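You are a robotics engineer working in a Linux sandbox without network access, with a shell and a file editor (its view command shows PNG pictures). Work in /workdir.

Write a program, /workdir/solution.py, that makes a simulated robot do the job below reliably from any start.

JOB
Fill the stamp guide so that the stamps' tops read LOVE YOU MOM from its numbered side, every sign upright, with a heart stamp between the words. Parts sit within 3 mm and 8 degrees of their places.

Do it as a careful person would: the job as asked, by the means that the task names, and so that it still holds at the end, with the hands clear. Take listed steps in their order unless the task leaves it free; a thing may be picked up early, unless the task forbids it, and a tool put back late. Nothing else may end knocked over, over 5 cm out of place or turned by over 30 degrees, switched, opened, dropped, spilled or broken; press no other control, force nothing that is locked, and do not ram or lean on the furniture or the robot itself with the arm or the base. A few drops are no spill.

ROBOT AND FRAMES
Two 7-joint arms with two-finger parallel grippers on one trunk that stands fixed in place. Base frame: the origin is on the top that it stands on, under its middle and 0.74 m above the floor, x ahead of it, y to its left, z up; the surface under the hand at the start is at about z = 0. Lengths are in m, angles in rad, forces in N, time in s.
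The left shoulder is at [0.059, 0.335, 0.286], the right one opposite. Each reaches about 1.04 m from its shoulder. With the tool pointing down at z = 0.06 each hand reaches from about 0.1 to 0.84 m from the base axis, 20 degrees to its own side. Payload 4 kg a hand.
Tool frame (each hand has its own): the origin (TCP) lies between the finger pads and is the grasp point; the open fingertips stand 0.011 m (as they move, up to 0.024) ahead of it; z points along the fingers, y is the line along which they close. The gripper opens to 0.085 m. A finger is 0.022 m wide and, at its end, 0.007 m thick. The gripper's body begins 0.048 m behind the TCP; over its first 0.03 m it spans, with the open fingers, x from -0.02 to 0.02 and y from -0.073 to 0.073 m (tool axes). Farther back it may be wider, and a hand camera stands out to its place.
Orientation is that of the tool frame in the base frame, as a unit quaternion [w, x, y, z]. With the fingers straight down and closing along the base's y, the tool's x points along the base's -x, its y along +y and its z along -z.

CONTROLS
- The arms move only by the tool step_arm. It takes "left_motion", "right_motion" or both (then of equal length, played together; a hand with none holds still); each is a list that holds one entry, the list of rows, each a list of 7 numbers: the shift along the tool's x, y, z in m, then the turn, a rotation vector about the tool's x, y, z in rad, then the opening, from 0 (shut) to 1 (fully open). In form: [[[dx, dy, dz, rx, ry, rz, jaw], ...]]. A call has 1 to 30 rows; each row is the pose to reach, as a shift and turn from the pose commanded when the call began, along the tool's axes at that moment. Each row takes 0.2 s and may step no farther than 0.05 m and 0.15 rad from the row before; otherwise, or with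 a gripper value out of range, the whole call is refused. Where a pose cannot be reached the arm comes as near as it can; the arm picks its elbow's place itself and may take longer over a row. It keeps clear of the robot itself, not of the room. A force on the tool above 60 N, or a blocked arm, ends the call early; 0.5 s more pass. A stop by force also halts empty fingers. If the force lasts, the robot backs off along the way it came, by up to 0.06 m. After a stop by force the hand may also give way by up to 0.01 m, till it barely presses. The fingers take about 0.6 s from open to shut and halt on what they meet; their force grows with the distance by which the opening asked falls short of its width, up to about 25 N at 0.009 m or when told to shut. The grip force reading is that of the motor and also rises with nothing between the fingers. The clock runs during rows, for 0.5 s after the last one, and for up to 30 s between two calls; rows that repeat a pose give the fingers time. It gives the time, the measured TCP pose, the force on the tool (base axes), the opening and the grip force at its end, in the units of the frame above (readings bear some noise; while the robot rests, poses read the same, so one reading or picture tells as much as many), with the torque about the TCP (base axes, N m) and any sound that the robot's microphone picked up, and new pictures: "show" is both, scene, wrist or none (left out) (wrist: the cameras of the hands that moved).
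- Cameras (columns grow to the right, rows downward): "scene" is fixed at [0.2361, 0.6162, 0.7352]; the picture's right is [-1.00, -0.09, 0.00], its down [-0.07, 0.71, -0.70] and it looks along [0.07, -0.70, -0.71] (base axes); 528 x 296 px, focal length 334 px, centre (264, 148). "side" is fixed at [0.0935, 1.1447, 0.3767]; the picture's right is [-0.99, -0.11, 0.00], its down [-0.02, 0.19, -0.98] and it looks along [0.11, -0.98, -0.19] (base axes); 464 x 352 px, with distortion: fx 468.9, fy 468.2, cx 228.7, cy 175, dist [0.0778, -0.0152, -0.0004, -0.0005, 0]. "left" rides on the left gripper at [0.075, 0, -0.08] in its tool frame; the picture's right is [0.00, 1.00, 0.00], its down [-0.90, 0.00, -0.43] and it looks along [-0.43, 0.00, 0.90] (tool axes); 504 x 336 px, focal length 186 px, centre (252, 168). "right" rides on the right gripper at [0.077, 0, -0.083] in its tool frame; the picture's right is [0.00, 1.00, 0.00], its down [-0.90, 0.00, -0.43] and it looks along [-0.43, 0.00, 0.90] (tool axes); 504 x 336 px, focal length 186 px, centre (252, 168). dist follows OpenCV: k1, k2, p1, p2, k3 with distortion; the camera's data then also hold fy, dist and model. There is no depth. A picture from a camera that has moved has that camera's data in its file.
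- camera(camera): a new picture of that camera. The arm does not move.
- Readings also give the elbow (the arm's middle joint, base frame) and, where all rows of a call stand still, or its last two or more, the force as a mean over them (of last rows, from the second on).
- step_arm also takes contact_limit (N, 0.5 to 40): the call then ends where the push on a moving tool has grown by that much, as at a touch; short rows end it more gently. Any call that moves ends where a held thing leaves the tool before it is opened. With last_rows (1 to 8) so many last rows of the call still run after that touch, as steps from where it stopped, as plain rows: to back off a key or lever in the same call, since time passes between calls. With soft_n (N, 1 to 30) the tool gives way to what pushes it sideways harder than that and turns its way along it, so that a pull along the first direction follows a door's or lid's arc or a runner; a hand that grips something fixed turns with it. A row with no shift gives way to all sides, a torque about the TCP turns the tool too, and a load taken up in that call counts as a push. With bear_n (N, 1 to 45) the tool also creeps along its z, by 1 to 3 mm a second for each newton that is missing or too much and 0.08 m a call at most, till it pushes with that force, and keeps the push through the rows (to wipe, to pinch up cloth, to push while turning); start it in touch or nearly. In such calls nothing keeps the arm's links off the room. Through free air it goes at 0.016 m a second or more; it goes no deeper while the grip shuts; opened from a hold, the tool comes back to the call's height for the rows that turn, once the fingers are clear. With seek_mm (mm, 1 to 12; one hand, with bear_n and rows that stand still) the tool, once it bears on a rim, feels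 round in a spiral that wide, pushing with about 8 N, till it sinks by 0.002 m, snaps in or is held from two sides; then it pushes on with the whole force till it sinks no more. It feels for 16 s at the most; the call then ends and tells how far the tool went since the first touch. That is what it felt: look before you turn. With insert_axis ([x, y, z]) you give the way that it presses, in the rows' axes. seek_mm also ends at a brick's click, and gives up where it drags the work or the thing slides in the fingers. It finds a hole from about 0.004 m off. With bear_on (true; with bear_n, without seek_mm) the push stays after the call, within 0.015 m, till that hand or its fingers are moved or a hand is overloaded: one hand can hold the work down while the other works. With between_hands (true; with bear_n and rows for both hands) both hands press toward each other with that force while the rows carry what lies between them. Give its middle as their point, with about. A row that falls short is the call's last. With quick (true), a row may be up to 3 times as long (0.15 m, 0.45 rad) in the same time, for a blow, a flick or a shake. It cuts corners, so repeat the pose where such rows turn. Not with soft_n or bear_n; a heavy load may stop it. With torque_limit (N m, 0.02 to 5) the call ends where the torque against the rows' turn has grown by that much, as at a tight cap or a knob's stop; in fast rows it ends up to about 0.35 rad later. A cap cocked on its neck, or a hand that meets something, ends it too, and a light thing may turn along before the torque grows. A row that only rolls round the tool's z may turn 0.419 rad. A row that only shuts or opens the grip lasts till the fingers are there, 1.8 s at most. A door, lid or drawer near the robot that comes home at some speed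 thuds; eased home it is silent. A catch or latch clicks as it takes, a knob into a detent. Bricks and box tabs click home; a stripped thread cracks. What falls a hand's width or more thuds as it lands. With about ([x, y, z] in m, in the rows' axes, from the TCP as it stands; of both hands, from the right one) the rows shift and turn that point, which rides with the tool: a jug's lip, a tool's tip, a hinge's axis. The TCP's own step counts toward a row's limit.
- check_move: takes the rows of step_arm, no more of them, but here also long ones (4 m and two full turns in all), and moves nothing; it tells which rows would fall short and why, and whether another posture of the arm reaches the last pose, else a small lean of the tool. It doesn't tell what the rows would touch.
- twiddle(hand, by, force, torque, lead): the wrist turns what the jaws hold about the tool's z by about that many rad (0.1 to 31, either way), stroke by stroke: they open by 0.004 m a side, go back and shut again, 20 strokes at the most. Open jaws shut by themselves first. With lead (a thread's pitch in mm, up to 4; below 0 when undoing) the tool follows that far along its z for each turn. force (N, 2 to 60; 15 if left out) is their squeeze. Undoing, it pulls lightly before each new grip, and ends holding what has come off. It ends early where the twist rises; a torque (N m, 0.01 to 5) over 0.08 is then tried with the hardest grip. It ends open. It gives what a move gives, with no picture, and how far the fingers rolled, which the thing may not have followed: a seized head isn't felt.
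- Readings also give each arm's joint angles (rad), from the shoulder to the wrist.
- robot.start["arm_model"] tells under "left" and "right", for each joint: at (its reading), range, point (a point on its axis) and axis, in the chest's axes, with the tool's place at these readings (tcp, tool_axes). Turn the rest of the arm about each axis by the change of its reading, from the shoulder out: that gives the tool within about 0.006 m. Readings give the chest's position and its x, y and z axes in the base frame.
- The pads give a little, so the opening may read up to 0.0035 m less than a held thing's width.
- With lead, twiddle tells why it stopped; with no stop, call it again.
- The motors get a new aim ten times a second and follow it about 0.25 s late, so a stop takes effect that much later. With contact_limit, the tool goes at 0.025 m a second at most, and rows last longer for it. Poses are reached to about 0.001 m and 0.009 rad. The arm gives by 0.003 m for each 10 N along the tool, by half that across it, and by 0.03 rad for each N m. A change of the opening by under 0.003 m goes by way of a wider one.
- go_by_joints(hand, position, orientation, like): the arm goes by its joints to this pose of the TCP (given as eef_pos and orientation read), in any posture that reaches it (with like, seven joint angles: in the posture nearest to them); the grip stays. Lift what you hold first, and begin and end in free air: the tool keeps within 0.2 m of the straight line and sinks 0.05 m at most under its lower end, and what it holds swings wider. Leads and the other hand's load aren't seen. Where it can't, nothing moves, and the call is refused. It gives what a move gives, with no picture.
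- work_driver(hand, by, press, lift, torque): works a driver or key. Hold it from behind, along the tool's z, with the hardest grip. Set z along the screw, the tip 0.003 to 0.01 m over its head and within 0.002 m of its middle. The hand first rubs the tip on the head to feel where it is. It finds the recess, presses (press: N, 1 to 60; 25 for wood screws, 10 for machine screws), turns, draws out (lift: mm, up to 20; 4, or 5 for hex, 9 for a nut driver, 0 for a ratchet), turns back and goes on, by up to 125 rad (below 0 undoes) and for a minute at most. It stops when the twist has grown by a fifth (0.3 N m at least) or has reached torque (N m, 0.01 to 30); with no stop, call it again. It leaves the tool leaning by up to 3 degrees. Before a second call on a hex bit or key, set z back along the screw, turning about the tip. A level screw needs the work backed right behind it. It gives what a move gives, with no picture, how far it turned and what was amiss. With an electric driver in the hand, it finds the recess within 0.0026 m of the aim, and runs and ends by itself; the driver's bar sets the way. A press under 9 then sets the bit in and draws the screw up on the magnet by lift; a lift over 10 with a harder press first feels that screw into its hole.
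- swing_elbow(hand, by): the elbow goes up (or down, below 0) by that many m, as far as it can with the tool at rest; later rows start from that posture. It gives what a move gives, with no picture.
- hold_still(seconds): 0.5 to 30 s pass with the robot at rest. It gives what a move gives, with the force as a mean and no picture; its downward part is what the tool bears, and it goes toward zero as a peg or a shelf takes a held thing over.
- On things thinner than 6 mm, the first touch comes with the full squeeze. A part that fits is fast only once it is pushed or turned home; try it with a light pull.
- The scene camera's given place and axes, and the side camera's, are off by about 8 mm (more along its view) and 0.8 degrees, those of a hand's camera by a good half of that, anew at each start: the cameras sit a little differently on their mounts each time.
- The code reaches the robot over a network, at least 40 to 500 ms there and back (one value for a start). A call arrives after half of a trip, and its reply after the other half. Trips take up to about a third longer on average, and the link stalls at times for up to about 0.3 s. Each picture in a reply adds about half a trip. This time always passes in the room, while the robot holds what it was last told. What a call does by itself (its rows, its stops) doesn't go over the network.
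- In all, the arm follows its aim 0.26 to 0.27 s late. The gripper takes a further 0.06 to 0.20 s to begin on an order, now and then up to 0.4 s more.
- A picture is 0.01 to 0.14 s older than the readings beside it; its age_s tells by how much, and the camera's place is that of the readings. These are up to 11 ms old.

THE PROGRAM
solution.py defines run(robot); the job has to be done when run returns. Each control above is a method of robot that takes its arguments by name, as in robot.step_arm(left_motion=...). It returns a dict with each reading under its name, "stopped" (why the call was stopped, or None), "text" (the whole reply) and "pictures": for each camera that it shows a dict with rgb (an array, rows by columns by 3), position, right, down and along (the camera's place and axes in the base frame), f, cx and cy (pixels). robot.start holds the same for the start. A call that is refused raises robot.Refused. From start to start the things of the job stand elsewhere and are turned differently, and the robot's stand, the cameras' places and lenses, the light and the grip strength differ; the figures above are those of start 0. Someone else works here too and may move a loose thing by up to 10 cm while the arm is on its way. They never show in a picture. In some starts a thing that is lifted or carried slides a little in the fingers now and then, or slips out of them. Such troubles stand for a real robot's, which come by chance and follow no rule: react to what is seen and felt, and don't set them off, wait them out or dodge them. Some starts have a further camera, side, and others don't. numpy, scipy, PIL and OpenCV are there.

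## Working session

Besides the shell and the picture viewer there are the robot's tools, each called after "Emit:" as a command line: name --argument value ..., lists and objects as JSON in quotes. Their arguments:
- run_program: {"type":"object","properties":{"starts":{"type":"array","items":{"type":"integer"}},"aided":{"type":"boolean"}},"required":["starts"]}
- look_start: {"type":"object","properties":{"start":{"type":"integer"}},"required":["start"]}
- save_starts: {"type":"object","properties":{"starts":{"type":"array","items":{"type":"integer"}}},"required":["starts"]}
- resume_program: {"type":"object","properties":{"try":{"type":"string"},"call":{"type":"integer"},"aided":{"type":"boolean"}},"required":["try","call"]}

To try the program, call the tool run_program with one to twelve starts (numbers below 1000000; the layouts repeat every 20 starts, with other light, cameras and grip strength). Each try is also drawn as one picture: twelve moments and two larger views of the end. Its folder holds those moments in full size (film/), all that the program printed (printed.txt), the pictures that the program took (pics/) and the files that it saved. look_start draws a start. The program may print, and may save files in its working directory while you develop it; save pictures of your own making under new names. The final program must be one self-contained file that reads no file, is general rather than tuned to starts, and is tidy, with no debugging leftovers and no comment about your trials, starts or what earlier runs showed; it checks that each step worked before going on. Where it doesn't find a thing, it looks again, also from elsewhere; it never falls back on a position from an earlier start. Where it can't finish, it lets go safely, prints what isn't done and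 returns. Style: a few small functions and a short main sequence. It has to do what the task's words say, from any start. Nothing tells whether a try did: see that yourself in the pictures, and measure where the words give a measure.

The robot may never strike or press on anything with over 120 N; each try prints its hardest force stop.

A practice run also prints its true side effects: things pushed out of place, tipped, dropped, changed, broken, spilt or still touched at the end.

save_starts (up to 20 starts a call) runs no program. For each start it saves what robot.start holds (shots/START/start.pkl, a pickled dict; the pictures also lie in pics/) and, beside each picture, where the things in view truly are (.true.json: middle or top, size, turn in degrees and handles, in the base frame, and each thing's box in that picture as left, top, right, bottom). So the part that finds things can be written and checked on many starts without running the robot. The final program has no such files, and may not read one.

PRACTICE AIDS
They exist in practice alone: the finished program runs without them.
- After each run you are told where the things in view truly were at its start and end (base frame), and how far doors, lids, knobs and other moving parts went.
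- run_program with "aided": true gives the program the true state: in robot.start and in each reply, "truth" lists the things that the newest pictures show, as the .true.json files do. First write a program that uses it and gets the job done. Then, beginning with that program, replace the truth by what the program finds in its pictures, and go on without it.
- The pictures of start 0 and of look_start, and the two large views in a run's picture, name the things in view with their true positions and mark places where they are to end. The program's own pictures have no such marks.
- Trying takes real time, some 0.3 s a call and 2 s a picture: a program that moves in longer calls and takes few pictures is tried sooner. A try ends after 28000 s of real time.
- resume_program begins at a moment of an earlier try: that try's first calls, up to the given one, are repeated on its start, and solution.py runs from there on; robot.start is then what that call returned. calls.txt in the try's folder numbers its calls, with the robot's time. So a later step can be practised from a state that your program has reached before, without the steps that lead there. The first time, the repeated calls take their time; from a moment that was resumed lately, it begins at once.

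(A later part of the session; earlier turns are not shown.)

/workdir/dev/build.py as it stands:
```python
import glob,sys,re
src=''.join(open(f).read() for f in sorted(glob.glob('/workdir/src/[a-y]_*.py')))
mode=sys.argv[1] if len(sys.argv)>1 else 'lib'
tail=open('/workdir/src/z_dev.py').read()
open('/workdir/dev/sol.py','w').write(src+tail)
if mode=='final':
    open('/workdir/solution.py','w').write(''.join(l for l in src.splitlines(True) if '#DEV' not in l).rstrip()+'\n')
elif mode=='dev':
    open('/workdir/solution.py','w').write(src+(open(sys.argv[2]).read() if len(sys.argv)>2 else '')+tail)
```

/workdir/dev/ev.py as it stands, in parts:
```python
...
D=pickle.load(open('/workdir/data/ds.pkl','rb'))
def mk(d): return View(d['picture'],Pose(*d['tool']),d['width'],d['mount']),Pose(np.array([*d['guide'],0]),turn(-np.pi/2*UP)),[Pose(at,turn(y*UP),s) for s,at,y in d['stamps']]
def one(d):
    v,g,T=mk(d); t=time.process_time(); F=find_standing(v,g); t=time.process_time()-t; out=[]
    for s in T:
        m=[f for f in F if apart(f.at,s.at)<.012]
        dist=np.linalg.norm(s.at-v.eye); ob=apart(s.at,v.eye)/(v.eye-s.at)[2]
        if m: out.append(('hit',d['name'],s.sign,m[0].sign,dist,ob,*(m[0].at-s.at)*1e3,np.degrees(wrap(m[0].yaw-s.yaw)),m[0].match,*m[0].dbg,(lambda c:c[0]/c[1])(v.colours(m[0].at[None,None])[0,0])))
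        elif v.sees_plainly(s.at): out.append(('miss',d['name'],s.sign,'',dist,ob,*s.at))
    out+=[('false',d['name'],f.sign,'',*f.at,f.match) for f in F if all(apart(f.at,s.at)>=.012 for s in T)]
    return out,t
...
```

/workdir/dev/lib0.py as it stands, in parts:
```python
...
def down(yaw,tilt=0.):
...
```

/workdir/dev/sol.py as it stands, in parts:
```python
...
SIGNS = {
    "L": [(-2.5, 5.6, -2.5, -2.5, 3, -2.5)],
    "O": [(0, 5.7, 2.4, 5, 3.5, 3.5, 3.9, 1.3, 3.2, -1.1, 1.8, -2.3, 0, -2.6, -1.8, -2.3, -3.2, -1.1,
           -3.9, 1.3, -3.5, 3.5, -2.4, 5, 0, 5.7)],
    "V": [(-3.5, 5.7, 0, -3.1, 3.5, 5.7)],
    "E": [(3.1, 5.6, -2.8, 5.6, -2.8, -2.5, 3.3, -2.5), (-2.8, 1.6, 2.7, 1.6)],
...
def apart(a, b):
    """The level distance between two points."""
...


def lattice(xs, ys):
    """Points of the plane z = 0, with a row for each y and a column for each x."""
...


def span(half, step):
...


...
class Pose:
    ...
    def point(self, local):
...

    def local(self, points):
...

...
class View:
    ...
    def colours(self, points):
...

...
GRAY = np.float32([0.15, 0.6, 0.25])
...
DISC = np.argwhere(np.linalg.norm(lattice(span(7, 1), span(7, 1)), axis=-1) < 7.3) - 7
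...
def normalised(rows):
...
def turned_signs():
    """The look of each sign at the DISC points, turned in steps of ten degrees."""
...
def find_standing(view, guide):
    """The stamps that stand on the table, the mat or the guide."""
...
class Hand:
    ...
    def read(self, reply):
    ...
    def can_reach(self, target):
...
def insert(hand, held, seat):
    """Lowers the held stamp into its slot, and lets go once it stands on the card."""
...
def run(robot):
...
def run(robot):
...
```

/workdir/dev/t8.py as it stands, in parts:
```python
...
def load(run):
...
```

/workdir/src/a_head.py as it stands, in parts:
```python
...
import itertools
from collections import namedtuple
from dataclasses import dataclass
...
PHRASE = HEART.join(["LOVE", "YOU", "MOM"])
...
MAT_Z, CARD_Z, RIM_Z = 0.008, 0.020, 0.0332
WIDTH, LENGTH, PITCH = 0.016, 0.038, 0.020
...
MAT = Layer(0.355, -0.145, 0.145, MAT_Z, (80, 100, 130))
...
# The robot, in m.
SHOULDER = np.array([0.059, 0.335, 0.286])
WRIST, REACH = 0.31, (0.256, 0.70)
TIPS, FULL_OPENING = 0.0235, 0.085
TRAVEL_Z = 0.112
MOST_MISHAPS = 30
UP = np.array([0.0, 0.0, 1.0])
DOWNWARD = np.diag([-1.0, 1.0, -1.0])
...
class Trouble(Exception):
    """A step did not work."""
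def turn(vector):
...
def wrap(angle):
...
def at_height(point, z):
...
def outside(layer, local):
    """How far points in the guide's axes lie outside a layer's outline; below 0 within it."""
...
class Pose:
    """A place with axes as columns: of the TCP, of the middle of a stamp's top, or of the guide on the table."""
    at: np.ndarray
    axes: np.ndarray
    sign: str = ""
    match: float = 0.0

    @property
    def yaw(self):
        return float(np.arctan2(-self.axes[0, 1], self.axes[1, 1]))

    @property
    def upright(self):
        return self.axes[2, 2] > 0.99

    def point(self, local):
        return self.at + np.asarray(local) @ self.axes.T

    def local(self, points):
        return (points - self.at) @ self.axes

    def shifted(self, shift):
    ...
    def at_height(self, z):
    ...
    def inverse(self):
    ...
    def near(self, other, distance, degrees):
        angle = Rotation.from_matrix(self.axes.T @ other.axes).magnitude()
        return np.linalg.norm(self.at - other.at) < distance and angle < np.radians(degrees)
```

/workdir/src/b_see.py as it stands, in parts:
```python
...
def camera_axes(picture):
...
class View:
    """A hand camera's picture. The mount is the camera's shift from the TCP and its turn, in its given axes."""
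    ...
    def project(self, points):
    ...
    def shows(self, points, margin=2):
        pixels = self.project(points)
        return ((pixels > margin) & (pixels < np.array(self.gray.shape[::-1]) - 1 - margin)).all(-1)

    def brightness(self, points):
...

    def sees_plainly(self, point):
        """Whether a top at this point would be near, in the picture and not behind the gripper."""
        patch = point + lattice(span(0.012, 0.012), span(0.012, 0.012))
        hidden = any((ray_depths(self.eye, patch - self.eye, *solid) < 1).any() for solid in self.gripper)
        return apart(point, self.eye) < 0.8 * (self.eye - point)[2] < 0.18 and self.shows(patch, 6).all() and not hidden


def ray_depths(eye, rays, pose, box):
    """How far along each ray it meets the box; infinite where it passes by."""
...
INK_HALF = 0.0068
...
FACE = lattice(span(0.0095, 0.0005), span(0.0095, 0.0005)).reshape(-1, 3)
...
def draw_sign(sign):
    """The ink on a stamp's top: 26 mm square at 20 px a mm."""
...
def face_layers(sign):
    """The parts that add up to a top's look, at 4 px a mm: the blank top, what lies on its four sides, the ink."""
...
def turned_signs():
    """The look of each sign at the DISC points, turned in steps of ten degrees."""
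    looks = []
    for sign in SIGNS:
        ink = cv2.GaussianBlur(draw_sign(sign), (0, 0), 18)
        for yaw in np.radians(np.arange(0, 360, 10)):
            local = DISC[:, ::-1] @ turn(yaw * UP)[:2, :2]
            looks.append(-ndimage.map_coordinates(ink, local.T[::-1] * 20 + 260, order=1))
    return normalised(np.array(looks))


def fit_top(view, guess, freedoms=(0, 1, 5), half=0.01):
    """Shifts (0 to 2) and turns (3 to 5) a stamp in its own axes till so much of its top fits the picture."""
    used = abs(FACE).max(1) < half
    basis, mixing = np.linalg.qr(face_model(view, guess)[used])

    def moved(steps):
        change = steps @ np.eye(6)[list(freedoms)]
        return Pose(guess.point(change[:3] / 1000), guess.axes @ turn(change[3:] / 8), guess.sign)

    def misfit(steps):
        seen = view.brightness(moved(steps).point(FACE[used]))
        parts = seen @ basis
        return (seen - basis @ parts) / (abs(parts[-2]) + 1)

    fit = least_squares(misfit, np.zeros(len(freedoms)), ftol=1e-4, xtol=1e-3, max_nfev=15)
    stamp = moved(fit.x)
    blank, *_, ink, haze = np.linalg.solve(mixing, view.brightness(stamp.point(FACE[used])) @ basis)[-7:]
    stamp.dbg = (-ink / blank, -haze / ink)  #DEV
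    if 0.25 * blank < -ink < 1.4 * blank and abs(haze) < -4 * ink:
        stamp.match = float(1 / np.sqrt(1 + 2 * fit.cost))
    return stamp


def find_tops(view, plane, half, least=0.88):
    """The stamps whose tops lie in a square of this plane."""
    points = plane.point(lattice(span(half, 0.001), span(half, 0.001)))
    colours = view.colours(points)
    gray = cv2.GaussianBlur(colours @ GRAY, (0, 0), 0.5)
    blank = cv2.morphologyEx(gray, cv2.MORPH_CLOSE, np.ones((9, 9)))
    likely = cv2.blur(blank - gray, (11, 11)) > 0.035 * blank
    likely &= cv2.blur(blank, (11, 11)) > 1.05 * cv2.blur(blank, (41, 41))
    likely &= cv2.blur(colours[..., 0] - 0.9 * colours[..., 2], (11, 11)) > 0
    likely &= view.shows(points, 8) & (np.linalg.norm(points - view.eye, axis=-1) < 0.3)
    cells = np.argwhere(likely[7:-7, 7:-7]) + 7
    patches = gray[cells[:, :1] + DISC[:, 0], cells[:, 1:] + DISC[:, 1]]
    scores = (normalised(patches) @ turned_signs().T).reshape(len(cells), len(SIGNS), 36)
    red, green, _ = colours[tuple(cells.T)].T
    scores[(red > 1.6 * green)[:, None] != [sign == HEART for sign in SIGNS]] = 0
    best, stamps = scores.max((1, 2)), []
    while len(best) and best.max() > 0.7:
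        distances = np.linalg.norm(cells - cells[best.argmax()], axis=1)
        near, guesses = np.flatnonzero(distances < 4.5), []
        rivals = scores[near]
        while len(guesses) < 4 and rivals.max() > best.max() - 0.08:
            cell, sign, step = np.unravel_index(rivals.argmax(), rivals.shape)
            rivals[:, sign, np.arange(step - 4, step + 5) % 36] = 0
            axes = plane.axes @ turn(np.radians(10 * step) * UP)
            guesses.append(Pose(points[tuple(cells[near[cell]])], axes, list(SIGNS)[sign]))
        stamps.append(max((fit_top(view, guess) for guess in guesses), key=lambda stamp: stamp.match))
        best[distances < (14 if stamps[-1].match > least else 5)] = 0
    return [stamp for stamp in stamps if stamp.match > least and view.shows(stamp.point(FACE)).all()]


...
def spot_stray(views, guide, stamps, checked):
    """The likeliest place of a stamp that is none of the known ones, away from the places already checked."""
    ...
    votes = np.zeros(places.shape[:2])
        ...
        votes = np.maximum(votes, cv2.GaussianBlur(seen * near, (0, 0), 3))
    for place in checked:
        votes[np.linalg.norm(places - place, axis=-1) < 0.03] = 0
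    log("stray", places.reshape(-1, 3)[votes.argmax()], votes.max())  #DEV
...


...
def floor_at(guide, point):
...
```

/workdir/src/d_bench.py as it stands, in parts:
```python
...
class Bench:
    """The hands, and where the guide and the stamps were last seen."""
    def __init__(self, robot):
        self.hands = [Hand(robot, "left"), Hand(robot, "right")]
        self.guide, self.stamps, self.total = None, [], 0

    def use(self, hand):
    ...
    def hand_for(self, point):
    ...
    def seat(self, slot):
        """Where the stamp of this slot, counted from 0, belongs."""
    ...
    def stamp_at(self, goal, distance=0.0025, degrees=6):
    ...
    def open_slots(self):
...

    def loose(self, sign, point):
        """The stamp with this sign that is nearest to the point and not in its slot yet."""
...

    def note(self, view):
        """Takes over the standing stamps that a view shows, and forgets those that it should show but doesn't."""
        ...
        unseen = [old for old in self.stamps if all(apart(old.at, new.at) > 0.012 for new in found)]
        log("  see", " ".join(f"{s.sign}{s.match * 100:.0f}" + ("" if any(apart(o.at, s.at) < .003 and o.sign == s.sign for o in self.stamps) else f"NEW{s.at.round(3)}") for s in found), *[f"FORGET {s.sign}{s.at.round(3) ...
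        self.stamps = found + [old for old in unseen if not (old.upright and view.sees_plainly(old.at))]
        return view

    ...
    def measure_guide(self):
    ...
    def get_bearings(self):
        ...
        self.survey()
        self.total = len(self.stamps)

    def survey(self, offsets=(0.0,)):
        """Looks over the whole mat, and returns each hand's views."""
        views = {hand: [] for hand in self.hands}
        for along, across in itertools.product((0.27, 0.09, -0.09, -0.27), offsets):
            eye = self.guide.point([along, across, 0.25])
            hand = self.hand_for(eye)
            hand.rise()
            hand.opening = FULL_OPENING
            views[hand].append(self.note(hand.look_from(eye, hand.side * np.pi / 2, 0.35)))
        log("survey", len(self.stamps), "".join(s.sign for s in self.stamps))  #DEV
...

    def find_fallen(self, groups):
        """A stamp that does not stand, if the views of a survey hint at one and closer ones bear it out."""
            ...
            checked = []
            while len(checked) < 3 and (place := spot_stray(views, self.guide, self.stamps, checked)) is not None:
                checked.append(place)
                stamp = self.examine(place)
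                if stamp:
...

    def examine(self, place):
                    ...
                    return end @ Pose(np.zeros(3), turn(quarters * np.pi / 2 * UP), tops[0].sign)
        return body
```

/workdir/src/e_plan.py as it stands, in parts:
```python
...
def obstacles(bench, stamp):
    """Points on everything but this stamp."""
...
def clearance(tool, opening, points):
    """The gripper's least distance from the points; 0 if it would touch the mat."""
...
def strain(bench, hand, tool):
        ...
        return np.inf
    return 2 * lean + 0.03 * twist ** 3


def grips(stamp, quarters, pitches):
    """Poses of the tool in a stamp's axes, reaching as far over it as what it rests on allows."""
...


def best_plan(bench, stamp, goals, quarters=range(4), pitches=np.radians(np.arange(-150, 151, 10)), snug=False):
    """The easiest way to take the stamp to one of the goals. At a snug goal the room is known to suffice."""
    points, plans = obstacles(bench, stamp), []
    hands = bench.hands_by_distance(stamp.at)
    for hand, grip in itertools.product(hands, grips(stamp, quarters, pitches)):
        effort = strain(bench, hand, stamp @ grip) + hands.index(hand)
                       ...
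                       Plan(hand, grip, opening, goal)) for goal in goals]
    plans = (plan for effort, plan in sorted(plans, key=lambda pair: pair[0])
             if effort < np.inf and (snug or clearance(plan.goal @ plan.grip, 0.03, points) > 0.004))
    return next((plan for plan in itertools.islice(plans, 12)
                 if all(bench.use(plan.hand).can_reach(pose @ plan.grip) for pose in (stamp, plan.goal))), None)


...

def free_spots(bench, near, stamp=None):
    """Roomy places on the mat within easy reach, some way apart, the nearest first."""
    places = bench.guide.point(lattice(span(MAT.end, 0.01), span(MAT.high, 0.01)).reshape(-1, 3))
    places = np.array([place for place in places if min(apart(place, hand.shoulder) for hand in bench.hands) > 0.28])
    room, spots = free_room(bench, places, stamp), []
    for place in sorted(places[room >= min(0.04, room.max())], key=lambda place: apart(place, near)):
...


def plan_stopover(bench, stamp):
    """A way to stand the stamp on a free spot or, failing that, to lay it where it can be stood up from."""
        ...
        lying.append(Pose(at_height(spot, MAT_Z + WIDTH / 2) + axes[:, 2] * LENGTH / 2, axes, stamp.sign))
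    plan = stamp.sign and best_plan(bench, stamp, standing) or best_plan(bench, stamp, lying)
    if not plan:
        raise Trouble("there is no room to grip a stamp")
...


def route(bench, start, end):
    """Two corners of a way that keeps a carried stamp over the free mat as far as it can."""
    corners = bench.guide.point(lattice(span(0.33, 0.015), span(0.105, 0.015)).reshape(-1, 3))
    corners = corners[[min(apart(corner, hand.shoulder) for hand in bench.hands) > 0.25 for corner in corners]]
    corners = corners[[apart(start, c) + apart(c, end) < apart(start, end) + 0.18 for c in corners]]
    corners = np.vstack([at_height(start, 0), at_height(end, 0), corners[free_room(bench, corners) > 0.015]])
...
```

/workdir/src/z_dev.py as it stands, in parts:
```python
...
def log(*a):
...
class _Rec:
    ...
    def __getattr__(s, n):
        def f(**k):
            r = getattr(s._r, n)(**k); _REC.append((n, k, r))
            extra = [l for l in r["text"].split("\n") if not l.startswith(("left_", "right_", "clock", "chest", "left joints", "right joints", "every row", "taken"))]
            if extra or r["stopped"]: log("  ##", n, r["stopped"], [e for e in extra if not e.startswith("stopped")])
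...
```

View /workdir/dev/a.png

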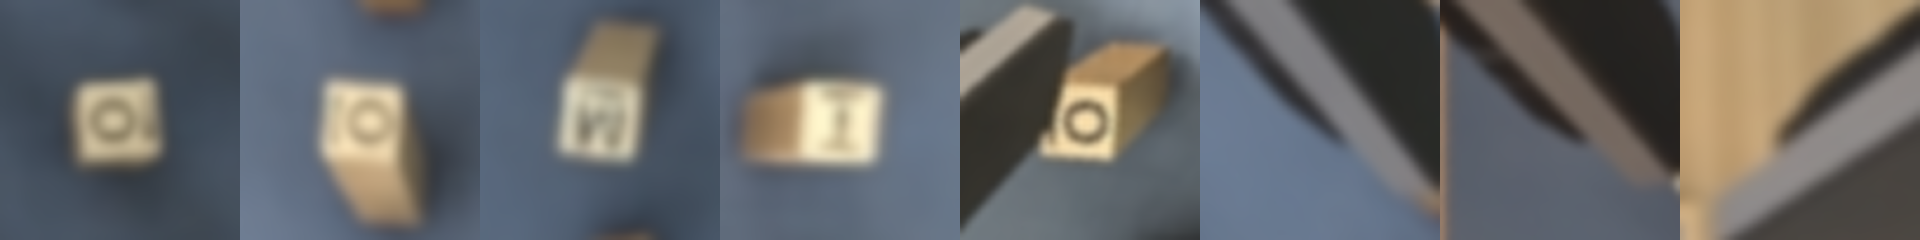

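```bash
cd /workdir && export OMP_NUM_THREADS=1 OPENBLAS_NUM_THREADS=1 && python3 - <<'E'
import sys; sys.path.insert(0,'dev'); from ed import sub
sub('b_see.py','''    def sees_plainly(self, point):
        """Whether a top at this point would be near, in the picture and not behind the gripper."""
        patch = point + lattice(span(0.012, 0.012), span(0.012, 0.012))
        hidden = any((ray_depths(self.eye, patch - self.eye, *solid) < 1).any() for solid in self.gripper)
        return apart(point, self.eye) < 0.8 * (self.eye - point)[2] < 0.18 and self.shows(patch, 6).all() and not hidden
''','''    def sees_plainly(self, stamp):
        near = apart(stamp.at, self.eye) < 0.8 * (self.eye - stamp.at)[2] < 0.16
        return near and self.shows(stamp.point(1.3 * FACE), 6).all()
''')
sub('b_see.py','''        pixels = self.project(points)
        return ((pixels > margin) & (pixels < np.array(self.gray.shape[::-1]) - 1 - margin)).all(-1)
''','''        """Which of the points are in the picture and not behind the gripper."""
        pixels = self.project(points)
        inside = ((pixels > margin) & (pixels < np.array(self.gray.shape[::-1]) - 1 - margin)).all(-1)
        return inside & np.all([ray_depths(self.eye, points - self.eye, *solid) > 1 for solid in self.gripper], 0)
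''')
sub('b_see.py','''    likely &= view.shows(points, 8) & (np.linalg.norm(points - view.eye, axis=-1) < 0.3)
''','''    likely &= np.linalg.norm(points - view.eye, axis=-1) < 0.3
    likely[likely] = view.shows(points[likely], 8)
''')
sub('b_see.py','best.max() > 0.7:','best.max() > 0.65:')
sub('b_see.py','''        ink = cv2.GaussianBlur(draw_sign(sign), (0, 0), 18)
''','''        top, *_, ink = face_layers(sign)
        face = cv2.GaussianBlur(0.4 * top - ink, (0, 0), 4)
''')
sub('b_see.py','looks.append(-ndimage.map_coordinates(ink, local.T[::-1] * 20 + 260, order=1))','looks.append(ndimage.map_coordinates(face, local.T[::-1] * 4 + 52, order=1))')
sub('b_see.py','0.25 * blank < -ink < 1.4 * blank','0.3 * blank < -ink < 1.2 * blank')
sub('b_see.py','view.shows(stamp.point(FACE)).all()]','view.shows(stamp.point(0.6 * FACE)).all()]')
sub('d_bench.py','view.sees_plainly(s.at)','view.sees_plainly(s)')
sub('d_bench.py','view.sees_plainly(old.at)','view.sees_plainly(old)')
s=open('dev/ev.py').read().replace('sees_plainly(s.at)','sees_plainly(s)'); open('dev/ev.py','w').write(s)
E
python3 dev/build.py; time python3 dev/ev.py 1 12 | head -24
```

```text
time 2.5750709074876323
bad 0 of 1403
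miss 0 of 1403
false 0 of 1403
L 84 yaw -0.1 0.6 xy [0.43 0.44] match [0.946 0.964 0.984] ink [0.46 1.01] haze [-1.93  0.78] red [1.01 1.17]
O 253 yaw 0.5 0.8 xy [0.61 0.55] match [0.957 0.972 0.987] ink [0.5  0.97] haze [-2.3  0.7] red [1.  1.2]
V 64 yaw 0.7 0.8 xy [0.59 0.45] match [0.948 0.972 0.985] ink [0.42 0.85] haze [-2.63  1.05] red [1.01 1.18]
E 83 yaw 0.4 0.7 xy [0.91 0.78] match [0.923 0.959 0.978] ink [0.46 0.95] haze [-2.55  0.75] red [1.01 1.19]
Y 59 yaw 0.4 0.4 xy [0.4  0.48] match [0.96  0.97  0.985] ink [0.46 0.79] haze [-1.44  0.77] red [1.04 1.31]
U 54 yaw 1.1 1.1 xy [0.65 0.47] match [0.95  0.966 0.984] ink [0.48 0.84] haze [-1.57  0.76] red [1.   1.19]
M 175 yaw 0.3 0.4 xy [0.36 0.33] match [0.928 0.955 0.975] ink [0.54 0.92] haze [-2.01  0.98] red [1.02 1.26]
A 73 yaw 0.0 0.3 xy [0.2  0.25] match [0.968 0.975 0.985] ink [0.47 0.81] haze [-2.54  0.12] red [1.02 1.22]
D 74 yaw 0.9 0.4 xy [0.34 0.32] match [0.939 0.963 0.981] ink [0.45 0.91] haze [-1.45  0.7 ] red [1.   1.21]
N 55 yaw 0.1 0.3 xy [0.17 0.19] match [0.952 0.972 0.987] ink [0.44 0.88] haze [-2.53  0.3 ] red [1.01 1.16]
R 105 yaw 0.2 0.6 xy [0.26 0.34] match [0.955 0.966 0.982] ink [0.46 0.91] haze [-1.67  0.89] red [1.02 1.21]
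S 62 yaw 0.7 0.4 xy [0.23 0.3 ] match [0.906 0.919 0.959] ink [0.39 0.71] haze [-1.68  0.58] red [1.01 1.21]
T 64 yaw 0.7 0.5 xy [0.22 0.27] match [0.943 0.961 0.978] ink [0.52 0.88] haze [-1.07  0.66] red [1.01 1.3 ]
* 198 yaw 0.3 0.6 xy [0.42 0.36] match [0.99  0.993 0.996] ink [0.53 0.68] haze [-2.69  1.46] red [2.05 4.46]
real	6m24.335s
user	12m10.713s
sys	0m0.647s
```

```bash
cd /workdir && export OMP_NUM_THREADS=1 OPENBLAS_NUM_THREADS=1 && sed -n '/^\[170\]/,/^\[173\]/p' runs/007_start2/log.txt | cut -c1-200; python3 - <<'E'
import pickle
st,rec=pickle.load(open('runs/007_start0/rec.pkl','rb'))
for n,k,r in rec:
    for h in ('left','right'):
        if h+'_motion' in k and 'clock' in r and abs(r[h+'_eef_pos'][2]-.25)<.003 and abs(abs(r[h+'_eef_pos'][1])-.42)<.01: print(h,r[h+'_joint angles'])
E
cat > dev/t15.py <<'E'
from ev import *
import cProfile,pstats
sc=[]
for d in D[::2]:
    v,g,T=mk(d)
    for s in T:
        if v.sees_plainly(s):
            p2=v.eye+(s.at-v.eye)*(.052-v.eye[2])/(s.at-v.eye)[2]
            gray=cv2.GaussianBlur(v.colours(p2+lattice(span(.04,.001),span(.04,.001)))@GRAY,(0,0),.5); blank = cv2.morphologyEx(gray, cv2.MORPH_CLOSE, np.ones((9, 9)))
            sc.append((max((normalised(gray[40+a+DISC[:,0],40+b+DISC[:,1]])@turned_signs().T).reshape(-1,36)[list(SIGNS).index(s.sign)].max() for a in range(-3,4) for b in range(-3,4)),(cv2.blur(blank-gray,(11,11))/blank)[40,40],(cv2.blur(blank,(11,11))/cv2.blur(blank,(41,41)))[40,40]))
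print(np.percentile(sc,[0,.5,2,10,50],axis=0))
cProfile.run('for d in D[::40]: v,g,T=mk(d); find_standing(v,g)','/tmp/p'); pstats.Stats('/tmp/p').sort_stats('cumtime').print_stats('sol.py',10)
E
python3 dev/t15.py | cut -c1-140
```

```text
[170]   mv l 330.0 [0.2636 0.096  0.1015] e [0.3 1.2 0.7] ly [-0.35 -0.    1.57] w 0.0854 F [-1.2, 0.2, 0.2] q [-0.365, 2.459, -0.806, 0.234, 1.752]
[170]   see E96
[171]   mv l 332.5 [0.2628 0.0954 0.1122] e [-0.5  0.3  0.2] ly [-0.35 -0.    1.57] w 0.0854 F [-0.3, -0.2, -0.2] q [-0.314, 2.447, -0.757, 0.29, 1.693]
[172]   ## step_arm None ["left hand out of reach, approached as far as the arm can: row 8 (row 8: the arm would meet the robot's body; short by 0.013 m and 0.017 rad)"]
[172]   mv l 335.0 [0.0698 0.0333 0.1118] e [11.6  3.7 -0.2] ly [-0.22 -0.    1.57] w 0.0854 F [1.0, -0.2, -0.4] q [0.225, 2.47, -0.255, 0.251, 0.307]
[172] TROUBLE the left hand fell short
[173]   mv l 339.1 [0.3625 0.4175 0.2531] e [ 2.5 -2.5  3.1] ly [0.   0.   1.56] w 0.0854 F [0.4, 0.4, -0.8] q [1.517, 1.984, 0.485, 1.227, 1.286]
right [-0.478, 0.087, -0.192, 1.965, 0.012, 1.089, 1.85]
left [0.213, 0.077, 0.55, 1.986, -0.044, 1.089, 1.925]
right [-0.644, 0.103, -0.375, 1.958, 0.04, 1.089, 1.822]
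left [0.262, 0.08, 0.607, 1.984, -0.051, 1.093, 1.943]
right [-0.901, 0.131, -0.665, 1.951, 0.084, 1.087, 1.772]
left [0.543, 0.096, 0.911, 1.991, -0.08, 1.096, 1.979]
right [-1.384, 0.328, -1.363, 1.944, 0.354, 1.152, 1.452]
left [0.792, 0.124, 1.22, 1.993, -0.129, 1.11, 2.051]
right [-0.565, 0.094, -0.29, 1.962, 0.026, 1.093, 1.831]
left [0.845, 0.182, 1.34, 2.002, -0.201, 1.108, 2.149]
right [0.087, 0.079, 0.415, 1.979, -0.038, 1.091, 1.915]
right [0.115, 0.08, 0.449, 1.976, -0.04, 1.094, 1.923]
left [0.862, 0.182, 1.347, 1.995, -0.197, 1.119, 2.14]
right [0.141, 0.075, 0.48, 1.988, -0.042, 1.087, 1.929]
left [0.881, 0.178, 1.36, 1.997, -0.19, 1.117, 2.131]
right [0.183, 0.077, 0.524, 1.983, -0.049, 1.093, 1.932]
left [0.894, 0.18, 1.379, 2.0, -0.197, 1.115, 2.142]
[[0.7363 0.0582 1.1412]
 [0.7798 0.0676 1.1542]
 [0.8085 0.0768 1.1688]
 [0.8632 0.0967 1.4502]
 [0.9209 0.1597 1.7567]]
Tue Dec 22 18:02:16 2026    /tmp/p

         5843567 function calls (5806728 primitive calls) in 23.074 seconds

   Ordered by: cumulative time
   List reduced from 275 to 29 due to restriction <'sol.py'>
   List reduced from 29 to 10 due to restriction <10>

   ncalls  tottime  percall  cumtime  percall filename:lineno(function)
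        8    0.003    0.000   23.038    2.880 /workdir/dev/sol.py:332(find_standing)
     1033    0.110    0.000   22.571    0.022 /workdir/dev/sol.py:278(fit_top)
        8    0.158    0.020   22.245    2.781 /workdir/dev/sol.py:301(find_tops)
     1295    0.007    0.000   21.790    0.017 /workdir/dev/sol.py:327(<genexpr>)
    43722    1.373    0.000    9.626    0.000 /workdir/dev/sol.py:287(misfit)
     1033    0.142    0.000    7.493    0.007 /workdir/dev/sol.py:244(face_model)
     8264    0.094    0.000    7.144    0.001 /workdir/dev/sol.py:248(blurred)
    44755    0.070    0.000    6.532    0.000 /workdir/dev/sol.py:190(brightness)
    46872    1.848    0.000    1.848    0.000 /workdir/dev/sol.py:180(project)
    44755    0.482    0.000    1.098    0.000 /workdir/dev/sol.py:283(moved)
```

```bash
cd /workdir && export OMP_NUM_THREADS=1 OPENBLAS_NUM_THREADS=1 && python3 - <<'E'
import sys; sys.path.insert(0,'dev'); from ed import sub
sub('b_see.py','best.max() > 0.65:','best.max() > 0.72:')
sub('b_see.py','> 0.035 * blank','> 0.045 * blank')
sub('b_see.py','> 1.05 * cv2.blur','> 1.08 * cv2.blur')
sub('b_see.py','''    for place in checked:
''','''    votes *= np.where(outside(MAT, guide.local(places)) < 0, 1, 0.3) * (places[..., 0] > NEAREST_X - 0.02)
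    for place in checked:
''')
sub('a_head.py','TRAVEL_Z = 0.112\nMOST_MISHAPS = 30\n','TRAVEL_Z, NEAREST_X = 0.112, 0.17\nMOST_STEPS = 60\n')
E
cat > src/c_move.py <<'E'
# ---------------------------------------------------------------- moving

def tool_axes(yaw, pitch=0.0):
    """The tool pointing down, turned by yaw, and pitched so that its camera side rises."""
    return turn(yaw * UP) @ DOWNWARD @ turn([0, pitch, 0])


def lean_and_yaw(tool):
    """A tool's turn as four numbers: its lean from straight down, as a rotation vector, and its yaw."""
    pivot = np.cross(-UP, tool.axes[:, 2])
    lean = pivot * np.arctan2(np.linalg.norm(pivot), -tool.axes[2, 2]) / (np.linalg.norm(pivot) + 1e-12)
    return np.r_[lean, Pose(tool.at, turn(-lean) @ tool.axes).yaw]


class Hand:
    """One arm. Its tool is the pose as measured, its aim the pose as commanded, its misses the poses not reached."""

    def __init__(self, robot, name):
        self.robot, self.name, self.side = robot, name, 1 if name == "left" else -1
        self.shoulder = SHOULDER * [1, self.side, 1]
        self.read(robot.start)
        self.aim, self.opening, self.misses = self.tool, FULL_OPENING, []
        picture = robot.start["pictures"][name]
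        self.mount = np.r_[(picture["position"] - self.tool.at) @ camera_axes(picture), 0, 0, 0]

    def read(self, reply):
        axes = Rotation.from_quat(np.roll(reply[self.name + "_orientation"], -1)).as_matrix()
        self.reply, self.width, self.joints = reply, reply[self.name + "_width"], reply[self.name + "_joint angles"]
        self.tool = Pose(np.array(reply[self.name + "_eef_pos"]), axes)

    @property
    def holding(self):
        return self.opening == 0 and self.width > WIDTH - 0.005

    def bearing(self, point):
        return np.arctan2(*(point - self.shoulder)[1::-1])

    def unfolded(self, pose):
        """The pose, moved as far from the trunk and the shoulder as the arm needs."""
        pose = pose.shifted([max(0, NEAREST_X - pose.at[0]), 0, 0])
        wrist = pose.point(-WRIST * UP) - self.shoulder
        needed = np.sqrt(max(0, REACH[0] ** 2 - wrist[2] ** 2))
        return pose.shifted(at_height(wrist, 0) * max(0, needed / np.hypot(*wrist[:2]) - 1))

    def turn_to(self, target):
        """The change of lean and yaw to the target, the way round that the wrist allows."""
        change = lean_and_yaw(target) - lean_and_yaw(self.aim)
        change[3] = wrap(change[3])
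        wound = change[3] - wrap(self.bearing(target.at) - self.bearing(self.aim.at)) - self.side * self.joints[6]
        if abs(wound) > np.pi + 0.15:
            change[3] -= 2 * np.pi * np.sign(wound)
        return change

    def way(self, target, via, speed):
        """Poses 0.2 s apart to the target, eased at both ends."""
        start, change = lean_and_yaw(self.aim), self.turn_to(target)
        corners = np.array([self.aim.at, *via, target.at])
        gone = np.r_[0, np.cumsum(np.linalg.norm(np.diff(corners, axis=0), axis=1) + 1e-9)]

        def pose_at(share):
            turned = start + share * change
            place = np.array([np.interp(share * gone[-1], gone, axis) for axis in corners.T])
            return self.unfolded(Pose(place, turn(turned[:3]) @ tool_axes(turned[3])))

        shares = np.linspace(0, 1, 101)
        lengths = np.linalg.norm(np.diff([pose_at(share).at for share in shares], axis=0), axis=1)
        angle = (np.linalg.norm(change[:3]) + abs(change[3])) * shares[1]
        rows = np.r_[0, np.cumsum(np.maximum(lengths / (0.2 * speed), angle / 0.14) + 1e-9)]
        count = int(rows[-1]) + 1
        return [pose_at(share) for share in np.interp((np.arange(count + 1) + 0.5) / count, rows / rows[-1], shares)]

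    def move(self, target, via=(), speed=0.17, **options):
        """Moves the tool to the target, and tells whether it got there without a stop."""
        poses = self.way(target, via, speed)
        for first in range(0, len(poses), 22):
            part = poses[first:first + 22]
            rows = [[*step.at, *step.rotation, self.opening / FULL_OPENING]
                    for step in (self.aim.inverse() @ pose for pose in part)]
            self.read(self.robot.step_arm(**{self.name + "_motion": [np.array(rows).tolist()]}, **options))
            log("  mv", self.name[0], self.reply["clock"], self.tool.at, "e", np.round((self.tool.at - part[-1].at) * 1e3, 1), "ly", lean_and_yaw(self.tool)[[0, 1, 3]].round(2), "w", self.width, "F", self.reply[self.name + "_wrist_force"], "q", np.round(self.joints, 2))  #DEV
            if self.reply["stopped"] or not self.tool.near(part[-1], 0.008, 3):
                self.aim = self.tool
                return False
            error = part[-1].inverse() @ self.tool
            self.aim = part[-1] @ Pose(0.3 * error.at, turn(0.3 * error.rotation))
        return True

    def go(self, target, **options):
        if not self.move(target, **options):
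            self.misses.append(target)
            raise Trouble(self.reply["stopped"] or f"the {self.name} hand fell short")

    def rise(self):
        if self.tool.at[2] < TRAVEL_Z - 0.005:
            self.go(self.aim.at_height(TRAVEL_Z), speed=0.08)

    def travel(self, target, opening):
        """Takes the empty hand to the target over the tops of the stamps."""
        self.rise()
        self.opening = opening
        self.go(target.at_height(max(target.at[2], TRAVEL_Z)))
        if target.at[2] < TRAVEL_Z:
            self.go(target, speed=0.1)

    def feel_down(self, target, force=4):
        """Lowers the tool to the target, and tells whether it touched something on the way."""
        return not self.move(target, contact_limit=force)

    def set_jaws(self, opening):
        self.opening = opening
        self.move(self.aim)

    def look(self):
        self.move(self.aim, show="wrist")
        return View(self.reply["pictures"][self.name], self.tool, self.width, self.mount)

    def look_from(self, eye, yaw, pitch=0.0):
        """A view with the camera at this point, or as near to it as the arm comes."""
        axes = tool_axes(yaw, pitch)
        self.travel(Pose(eye - axes @ CAMERA, axes), FULL_OPENING)
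        return self.look()

    def park(self):
        """Takes the hand out of the way, and unwinds the shoulder if it nears its end."""
        spot = Pose(np.array([0.44, 0.4 * self.side, 0.24]), tool_axes(self.side * np.pi / 2))
        if not self.tool.near(spot, 0.02, 10):
            self.rise()
            self.move(spot, via=[at_height(0.7 * self.aim.at + 0.3 * spot.at, max(self.aim.at[2], 0.2))])
        if abs(self.joints[0]) > 1.8:
            with contextlib.suppress(self.robot.Refused):
                self.read(self.robot.go_by_joints(
                    hand=self.name, position=spot.at.tolist(), like=[0, 0.3, 0, 1.8, 0, 1.0, 1.6],
                    orientation=np.roll(Rotation.from_matrix(spot.axes).as_quat(), 1).tolist()))
                self.aim = self.tool


E
python3 - <<'E'
import sys; sys.path.insert(0,'/workdir/dev'); from ed import sub
sub('a_head.py','''    @property
    def upright(self):''','''    @property
    def rotation(self):
        return Rotation.from_matrix(self.axes).as_rotvec()

    @property
    def upright(self):''')
sub('a_head.py','''        angle = Rotation.from_matrix(self.axes.T @ other.axes).magnitude()
        return np.linalg.norm(self.at - other.at) < distance and angle < np.radians(degrees)
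''','''        return (np.linalg.norm(self.at - other.at) < distance
                and np.linalg.norm((self.inverse() @ other).rotation) <= np.radians(degrees))
''')
sub('a_head.py','SHOULDER = np.array([0.059, 0.335, 0.286])\n','SHOULDER, CAMERA = np.array([0.059, 0.335, 0.286]), np.array([0.077, 0, -0.083])\n')
sub('d_bench.py','''        self.guide, self.stamps, self.total = None, [], 0
''','''        self.guide, self.stamps, self.first_seen, self.fallen = None, [], [], set()
''')
sub('d_bench.py','''    def loose(self''','''    def upset_spares(self):
        """Where the spare stamps stood that have been knocked over or askew. One that was put elsewhere stays there."""
        return [home for home in self.first_seen if home.sign not in PHRASE and not self.stamp_at(home, 0.03, 20)
                and (home.sign in self.fallen or self.stamp_at(home, 0.03, 180))]

    def loose(self''')
sub('d_bench.py','''        self.total = len(self.stamps)
''','''        self.first_seen = list(self.stamps)
''')
sub('d_bench.py','''    def survey(self, offsets=(0.0,)):
        """Looks over the whole mat, and returns each hand's views."""
        views = {hand: [] for hand in self.hands}
        for along, across in itertools.product((0.27, 0.09, -0.09, -0.27), offsets):
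            eye = self.guide.point([along, across, 0.25])
            hand = self.hand_for(eye)
            hand.rise()
            hand.opening = FULL_OPENING
''','''    def survey(self, wide=False):
        """Looks over the whole mat, if wide then from both its sides and beyond it. Returns each hand's views."""
        views = {hand: [] for hand in self.hands}
        stations = ((0.36, 0.22, 0.07, -0.07, -0.22, -0.36), (-0.08, 0.11)) if wide else (span(0.29, 0.145), (0.01,))
        for along, across in itertools.product(*stations):
            eye = self.guide.point([along, across, 0.217])
            hand = self.hand_for(eye)
''')
sub('d_bench.py','''        hand.rise()
        hand.opening, yaw = FULL_OPENING, hand.side * np.pi / 2
''','''        yaw = hand.side * np.pi / 2
''')
sub('d_bench.py','''        return body
''','''        return body if body and floor_at(self.guide, place) else None
''')
sub('e_plan.py','''    return 2 * lean + 0.03 * twist ** 3
''','''    return 2 * lean + 0.03 * twist ** 3 + 0.5 * sum(tool.near(miss, 0.07, 15) for miss in hand.misses)
''')
sub('e_plan.py','def grips(stamp, quarters, pitches):','def grips_for(stamp, quarters=range(4), pitches=np.radians(np.arange(-150, 151, 10))):')
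sub('e_plan.py','''def best_plan(bench, stamp, goals, quarters=range(4), pitches=np.radians(np.arange(-150, 151, 10)), snug=False):
    """The easiest way to take the stamp to one of the goals. At a snug goal the room is known to suffice."""
''','''def best_plan(bench, stamp, goals, grips):
    """The easiest way to take the stamp to one of the goals with one of the grips, or None if there is none."""
''')
sub('e_plan.py','itertools.product(hands, grips(stamp, quarters, pitches))','itertools.product(hands, grips)')
sub('e_plan.py','''    plans = (plan for effort, plan in sorted(plans, key=lambda pair: pair[0])
             if effort < np.inf and (snug or clearance(plan.goal @ plan.grip, 0.03, points) > 0.004))
    return next((plan for plan in itertools.islice(plans, 12)
                 if all(bench.use(plan.hand).can_reach(pose @ plan.grip) for pose in (stamp, plan.goal))), None)
''','''    return next((plan for effort, plan in sorted(plans, key=lambda pair: pair[0])
                 if effort < np.inf and clearance(plan.goal @ plan.grip, 0.03, points) > 0.003), None)
''')
sub('e_plan.py','''def free_spots(bench, near, stamp=None):
    """Roomy places on the mat within easy reach, some way apart, the nearest first."""
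    places = bench.guide.point(lattice(span(MAT.end, 0.01), span(MAT.high, 0.01)).reshape(-1, 3))
    places = np.array([place for place in places if min(apart(place, hand.shoulder) for hand in bench.hands) > 0.28])
''','''def easy_places(bench, step):
    """Places on the mat where a hand can point straight down."""
    places = bench.guide.point(lattice(span(MAT.end, step), span(MAT.high, step)).reshape(-1, 3))
    return np.array([place for place in places
                     if place[0] > 0.24 and min(apart(place, hand.shoulder) for hand in bench.hands) > 0.29])


def free_spots(bench, near, stamp=None):
    """Roomy places within easy reach, some way apart, the nearest first."""
    places = easy_places(bench, 0.01)
''')
sub('e_plan.py','''    plan = stamp.sign and best_plan(bench, stamp, standing) or best_plan(bench, stamp, lying)
''','''    grips = list(grips_for(stamp))
    plan = stamp.sign and best_plan(bench, stamp, standing, grips) or best_plan(bench, stamp, lying, grips)
''')
sub('e_plan.py','''    corners = bench.guide.point(lattice(span(0.33, 0.015), span(0.105, 0.015)).reshape(-1, 3))
    corners = corners[[min(apart(corner, hand.shoulder) for hand in bench.hands) > 0.25 for corner in corners]]
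''','''    corners = easy_places(bench, 0.015)
''')
E
cat > src/f_work.py <<'E'
# ---------------------------------------------------------------- handling the stamps

def pick_up(bench, stamp, plan):
    """Grips the stamp, and returns its pose in the tool's axes."""
    hand, tool = bench.use(plan.hand), stamp @ plan.grip
    log("PICK", stamp.sign, stamp.at, np.degrees(stamp.yaw), hand.name, "open", plan.opening, "lean", lean_and_yaw(tool).round(2), "goal", plan.goal.at)  #DEV
    above = UP - tool.axes[:, 1] * tool.axes[2, 1]
    hand.travel(tool.shifted(above * max(0.03, 0.08 - tool.at[2])), plan.opening)
    if stamp.upright:
        bench.forget(stamp)
        bench.note(hand.look())
        stamp = bench.stamp_at(stamp, 0.008, 15)
        if not stamp or clearance(stamp @ plan.grip, plan.opening, obstacles(bench, stamp)) == 0:
            raise Trouble("a stamp is no longer where it was")
    hand.go(stamp @ plan.grip, contact_limit=5)
    bench.forget(stamp)
    hand.set_jaws(0)
    if not hand.holding:
        raise Trouble("the fingers shut on nothing")
    held = hand.tool.inverse() @ stamp
    return Pose(held.at * [1, 0, 1], plan.grip.axes.T, stamp.sign)


def carry(bench, stamp, plan):
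    """Takes the stamp to above its goal, and returns its pose in the tool's axes."""
    held = pick_up(bench, stamp, plan)
    target = (plan.goal @ held.inverse()).at_height(TRAVEL_Z)
    via = route(bench, plan.hand.tool.at, target.at)
    plan.hand.rise()
    plan.hand.go(target, via=via, speed=0.1)
    return held


def let_go(hand, opening):
    hand.set_jaws(max(opening, hand.width + 0.008))
    hand.rise()


def set_down(hand, tool):
    """Lowers the held stamp till it rests, which should be with the tool at this pose, and lets go."""
    hand.go(tool.shifted(0.02 * UP), speed=0.08)
    hand.feel_down(tool.shifted(-0.005 * UP))
    let_go(hand, 0.032)


def insert(hand, held, seat):
    """Lowers the held stamp into its slot, and lets go once it stands on the card."""
    view = hand.look()
    seen = fit_top(view, hand.tool @ held, (0, 1, 4, 5), INK_HALF)
    rel = (hand.tool @ held).inverse() @ seen; log("HELD", (seen.at - (hand.tool @ held).at) @ hand.tool.axes * 1e3, np.degrees(rel.rotation).round(1), seen.match)  #DEV
    if seen.match < 0.85 or not seen.near(hand.tool @ held, 0.0015, 8):
        raise Trouble("the stamp has slid in the fingers")
    seated = seat @ held.inverse()
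    for height in (0.008, 0.002):
        if hand.feel_down(seated.shifted((RIM_Z - CARD_Z + height) * UP)):
            raise Trouble("something is in the way above the slot")
    hand.feel_down(seated.shifted(-0.006 * UP))
    log("INS", (hand.tool.at - seated.at) * 1e3)  #DEV
    if hand.holding and hand.tool.at[2] > seated.at[2] + 0.002:
        hand.move(hand.aim, bear_n=8, seek_mm=3)
        hand.aim = hand.tool
        log("SEEK", (hand.tool.at - seated.at) * 1e3)  #DEV
    if not -0.0035 < hand.tool.at[2] - seated.at[2] < 0.007:
        raise Trouble("the stamp did not go into its slot")
    let_go(hand, 0.026)


def stop_over(bench, stamp):
    """Moves a stamp to a free spot, from where it can be gripped in a better way."""
    plan = plan_stopover(bench, stamp)
    set_down(plan.hand, plan.goal @ carry(bench, stamp, plan).inverse())
    bench.note(plan.hand.look_from(at_height(plan.goal.at, 0.2), lean_and_yaw(plan.hand.tool)[3]))
    return plan.goal


def slot_grips(bench, stamp, slot):
    """Straight grips across the row, set off toward the next slot if that is empty, to spare the neighbour."""
    shift = 0.0025 if slot + 1 in [*bench.open_slots(), len(PHRASE)] else 0.0
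    return [grip.shifted([shift, 0, 0]) for grip in grips_for(stamp, (0, 2), [0])]


def bring(bench, goal, slot=None):
    """Takes the nearest loose stamp with the goal's sign there, or one step nearer to it."""
    stamp = bench.loose(goal.sign, goal.at)
    if not stamp:
        raise Trouble(f"no loose stamp shows {goal.sign}")
    plan = best_plan(bench, stamp, [goal], grips_for(stamp) if slot is None else slot_grips(bench, stamp, slot))
    if not plan:
        goal = stop_over(bench, stamp)
    else:
        held = carry(bench, stamp, plan)
        if slot is None:
            set_down(plan.hand, goal @ held.inverse())
        else:
            insert(plan.hand, held, goal)
        bench.note(plan.hand.look())
    if not bench.stamp_at(goal, 0.01, 20):
        raise Trouble("a stamp does not stand where it was put")


def free_hand(bench, hand):
    """Stands whatever the hand still holds on a free spot, and takes it clear."""
    with contextlib.suppress(Trouble):
        hand.rise()
        if hand.holding:
            spot = at_height(free_spots(bench, hand.tool.at)[0], TRAVEL_Z)
            hand.go(Pose(spot, hand.aim.axes), via=route(bench, hand.tool.at, spot), speed=0.1)
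    with contextlib.suppress(Trouble):
        if hand.holding:
            hand.feel_down(hand.aim.at_height(MAT_Z + TIPS - 0.005))
            let_go(hand, 0.032)
        hand.park()


def take_stock(bench):
    """Looks afresh at the guide and the stamps, and stands up those that have fallen."""
    for hand in bench.hands:
        free_hand(bench, hand)
    bench.measure_guide()
    for _ in range(8):
        fallen = bench.find_fallen(bench.survey()) or bench.missing() and bench.find_fallen(bench.survey(wide=True))
        if not fallen:
            return
        stop_over(bench, fallen)


def fill_guide(bench):
    """Fills the slots in their order till a last look over the mat finds nothing amiss."""
    mishap = False
    for _ in range(MOST_STEPS):
        try:
            if mishap or not bench.open_slots():
                take_stock(bench)
            if bench.open_slots():
                slot = bench.open_slots()[0]
                bring(bench, bench.seat(slot), slot)
            elif bench.upset_spares():
                bring(bench, bench.upset_spares()[0])
            else:
                return
            mishap = False
        except Trouble as trouble:
            log("TROUBLE", trouble)  #DEV
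            mishap = True


def run(robot):
    bench = Bench(robot)
    try:
        bench.get_bearings()
        fill_guide(bench)
    except (Trouble, robot.Refused) as trouble:
        print("Stopped:", trouble)
    for hand in bench.hands:
        free_hand(bench, hand)
    if bench.open_slots():
        print("Not done: slots", [slot + 1 for slot in bench.open_slots()])
    if bench.upset_spares():
        print("Not put back: stamps", [home.sign for home in bench.upset_spares()])
E
python3 - <<'E'
import sys; sys.path.insert(0,'/workdir/dev'); from ed import sub
sub('d_bench.py','''    def upset_spares(self):''','''    def missing(self):
        """The signs of the stamps that are needed or were there at first, but are not known to stand anywhere."""
        expected = Counter(stamp.sign for stamp in self.first_seen) | Counter(PHRASE)
        return expected - Counter(stamp.sign for stamp in self.stamps)

    def upset_spares(self):''')
sub('d_bench.py','''    def note(self''','''    def forget(self, stamp):
        self.stamps = [other for other in self.stamps if other is not stamp]

    def note(self''')
sub('d_bench.py','''            while len(checked) < 3 and (place := spot_stray(views, self.guide, self.stamps, checked)) is not None:
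                checked.append(place)
''','''            while self.missing() and len(checked) < 3:
                place = spot_stray(views, self.guide, self.stamps, checked)
                if place is None:
                    break
                checked.append(place)
''')
sub('a_head.py','import namedtuple','import Counter, namedtuple')
sub('z_dev.py','''        def f(**k):
''','''        def f(**k):
            if len(_REC) > globals().get("CALL_CAP", 600): raise RuntimeError("call cap")
''')
E
cd /workdir; python3 dev/build.py dev; python3 -c "import solution"
```

```text
(no output)
```

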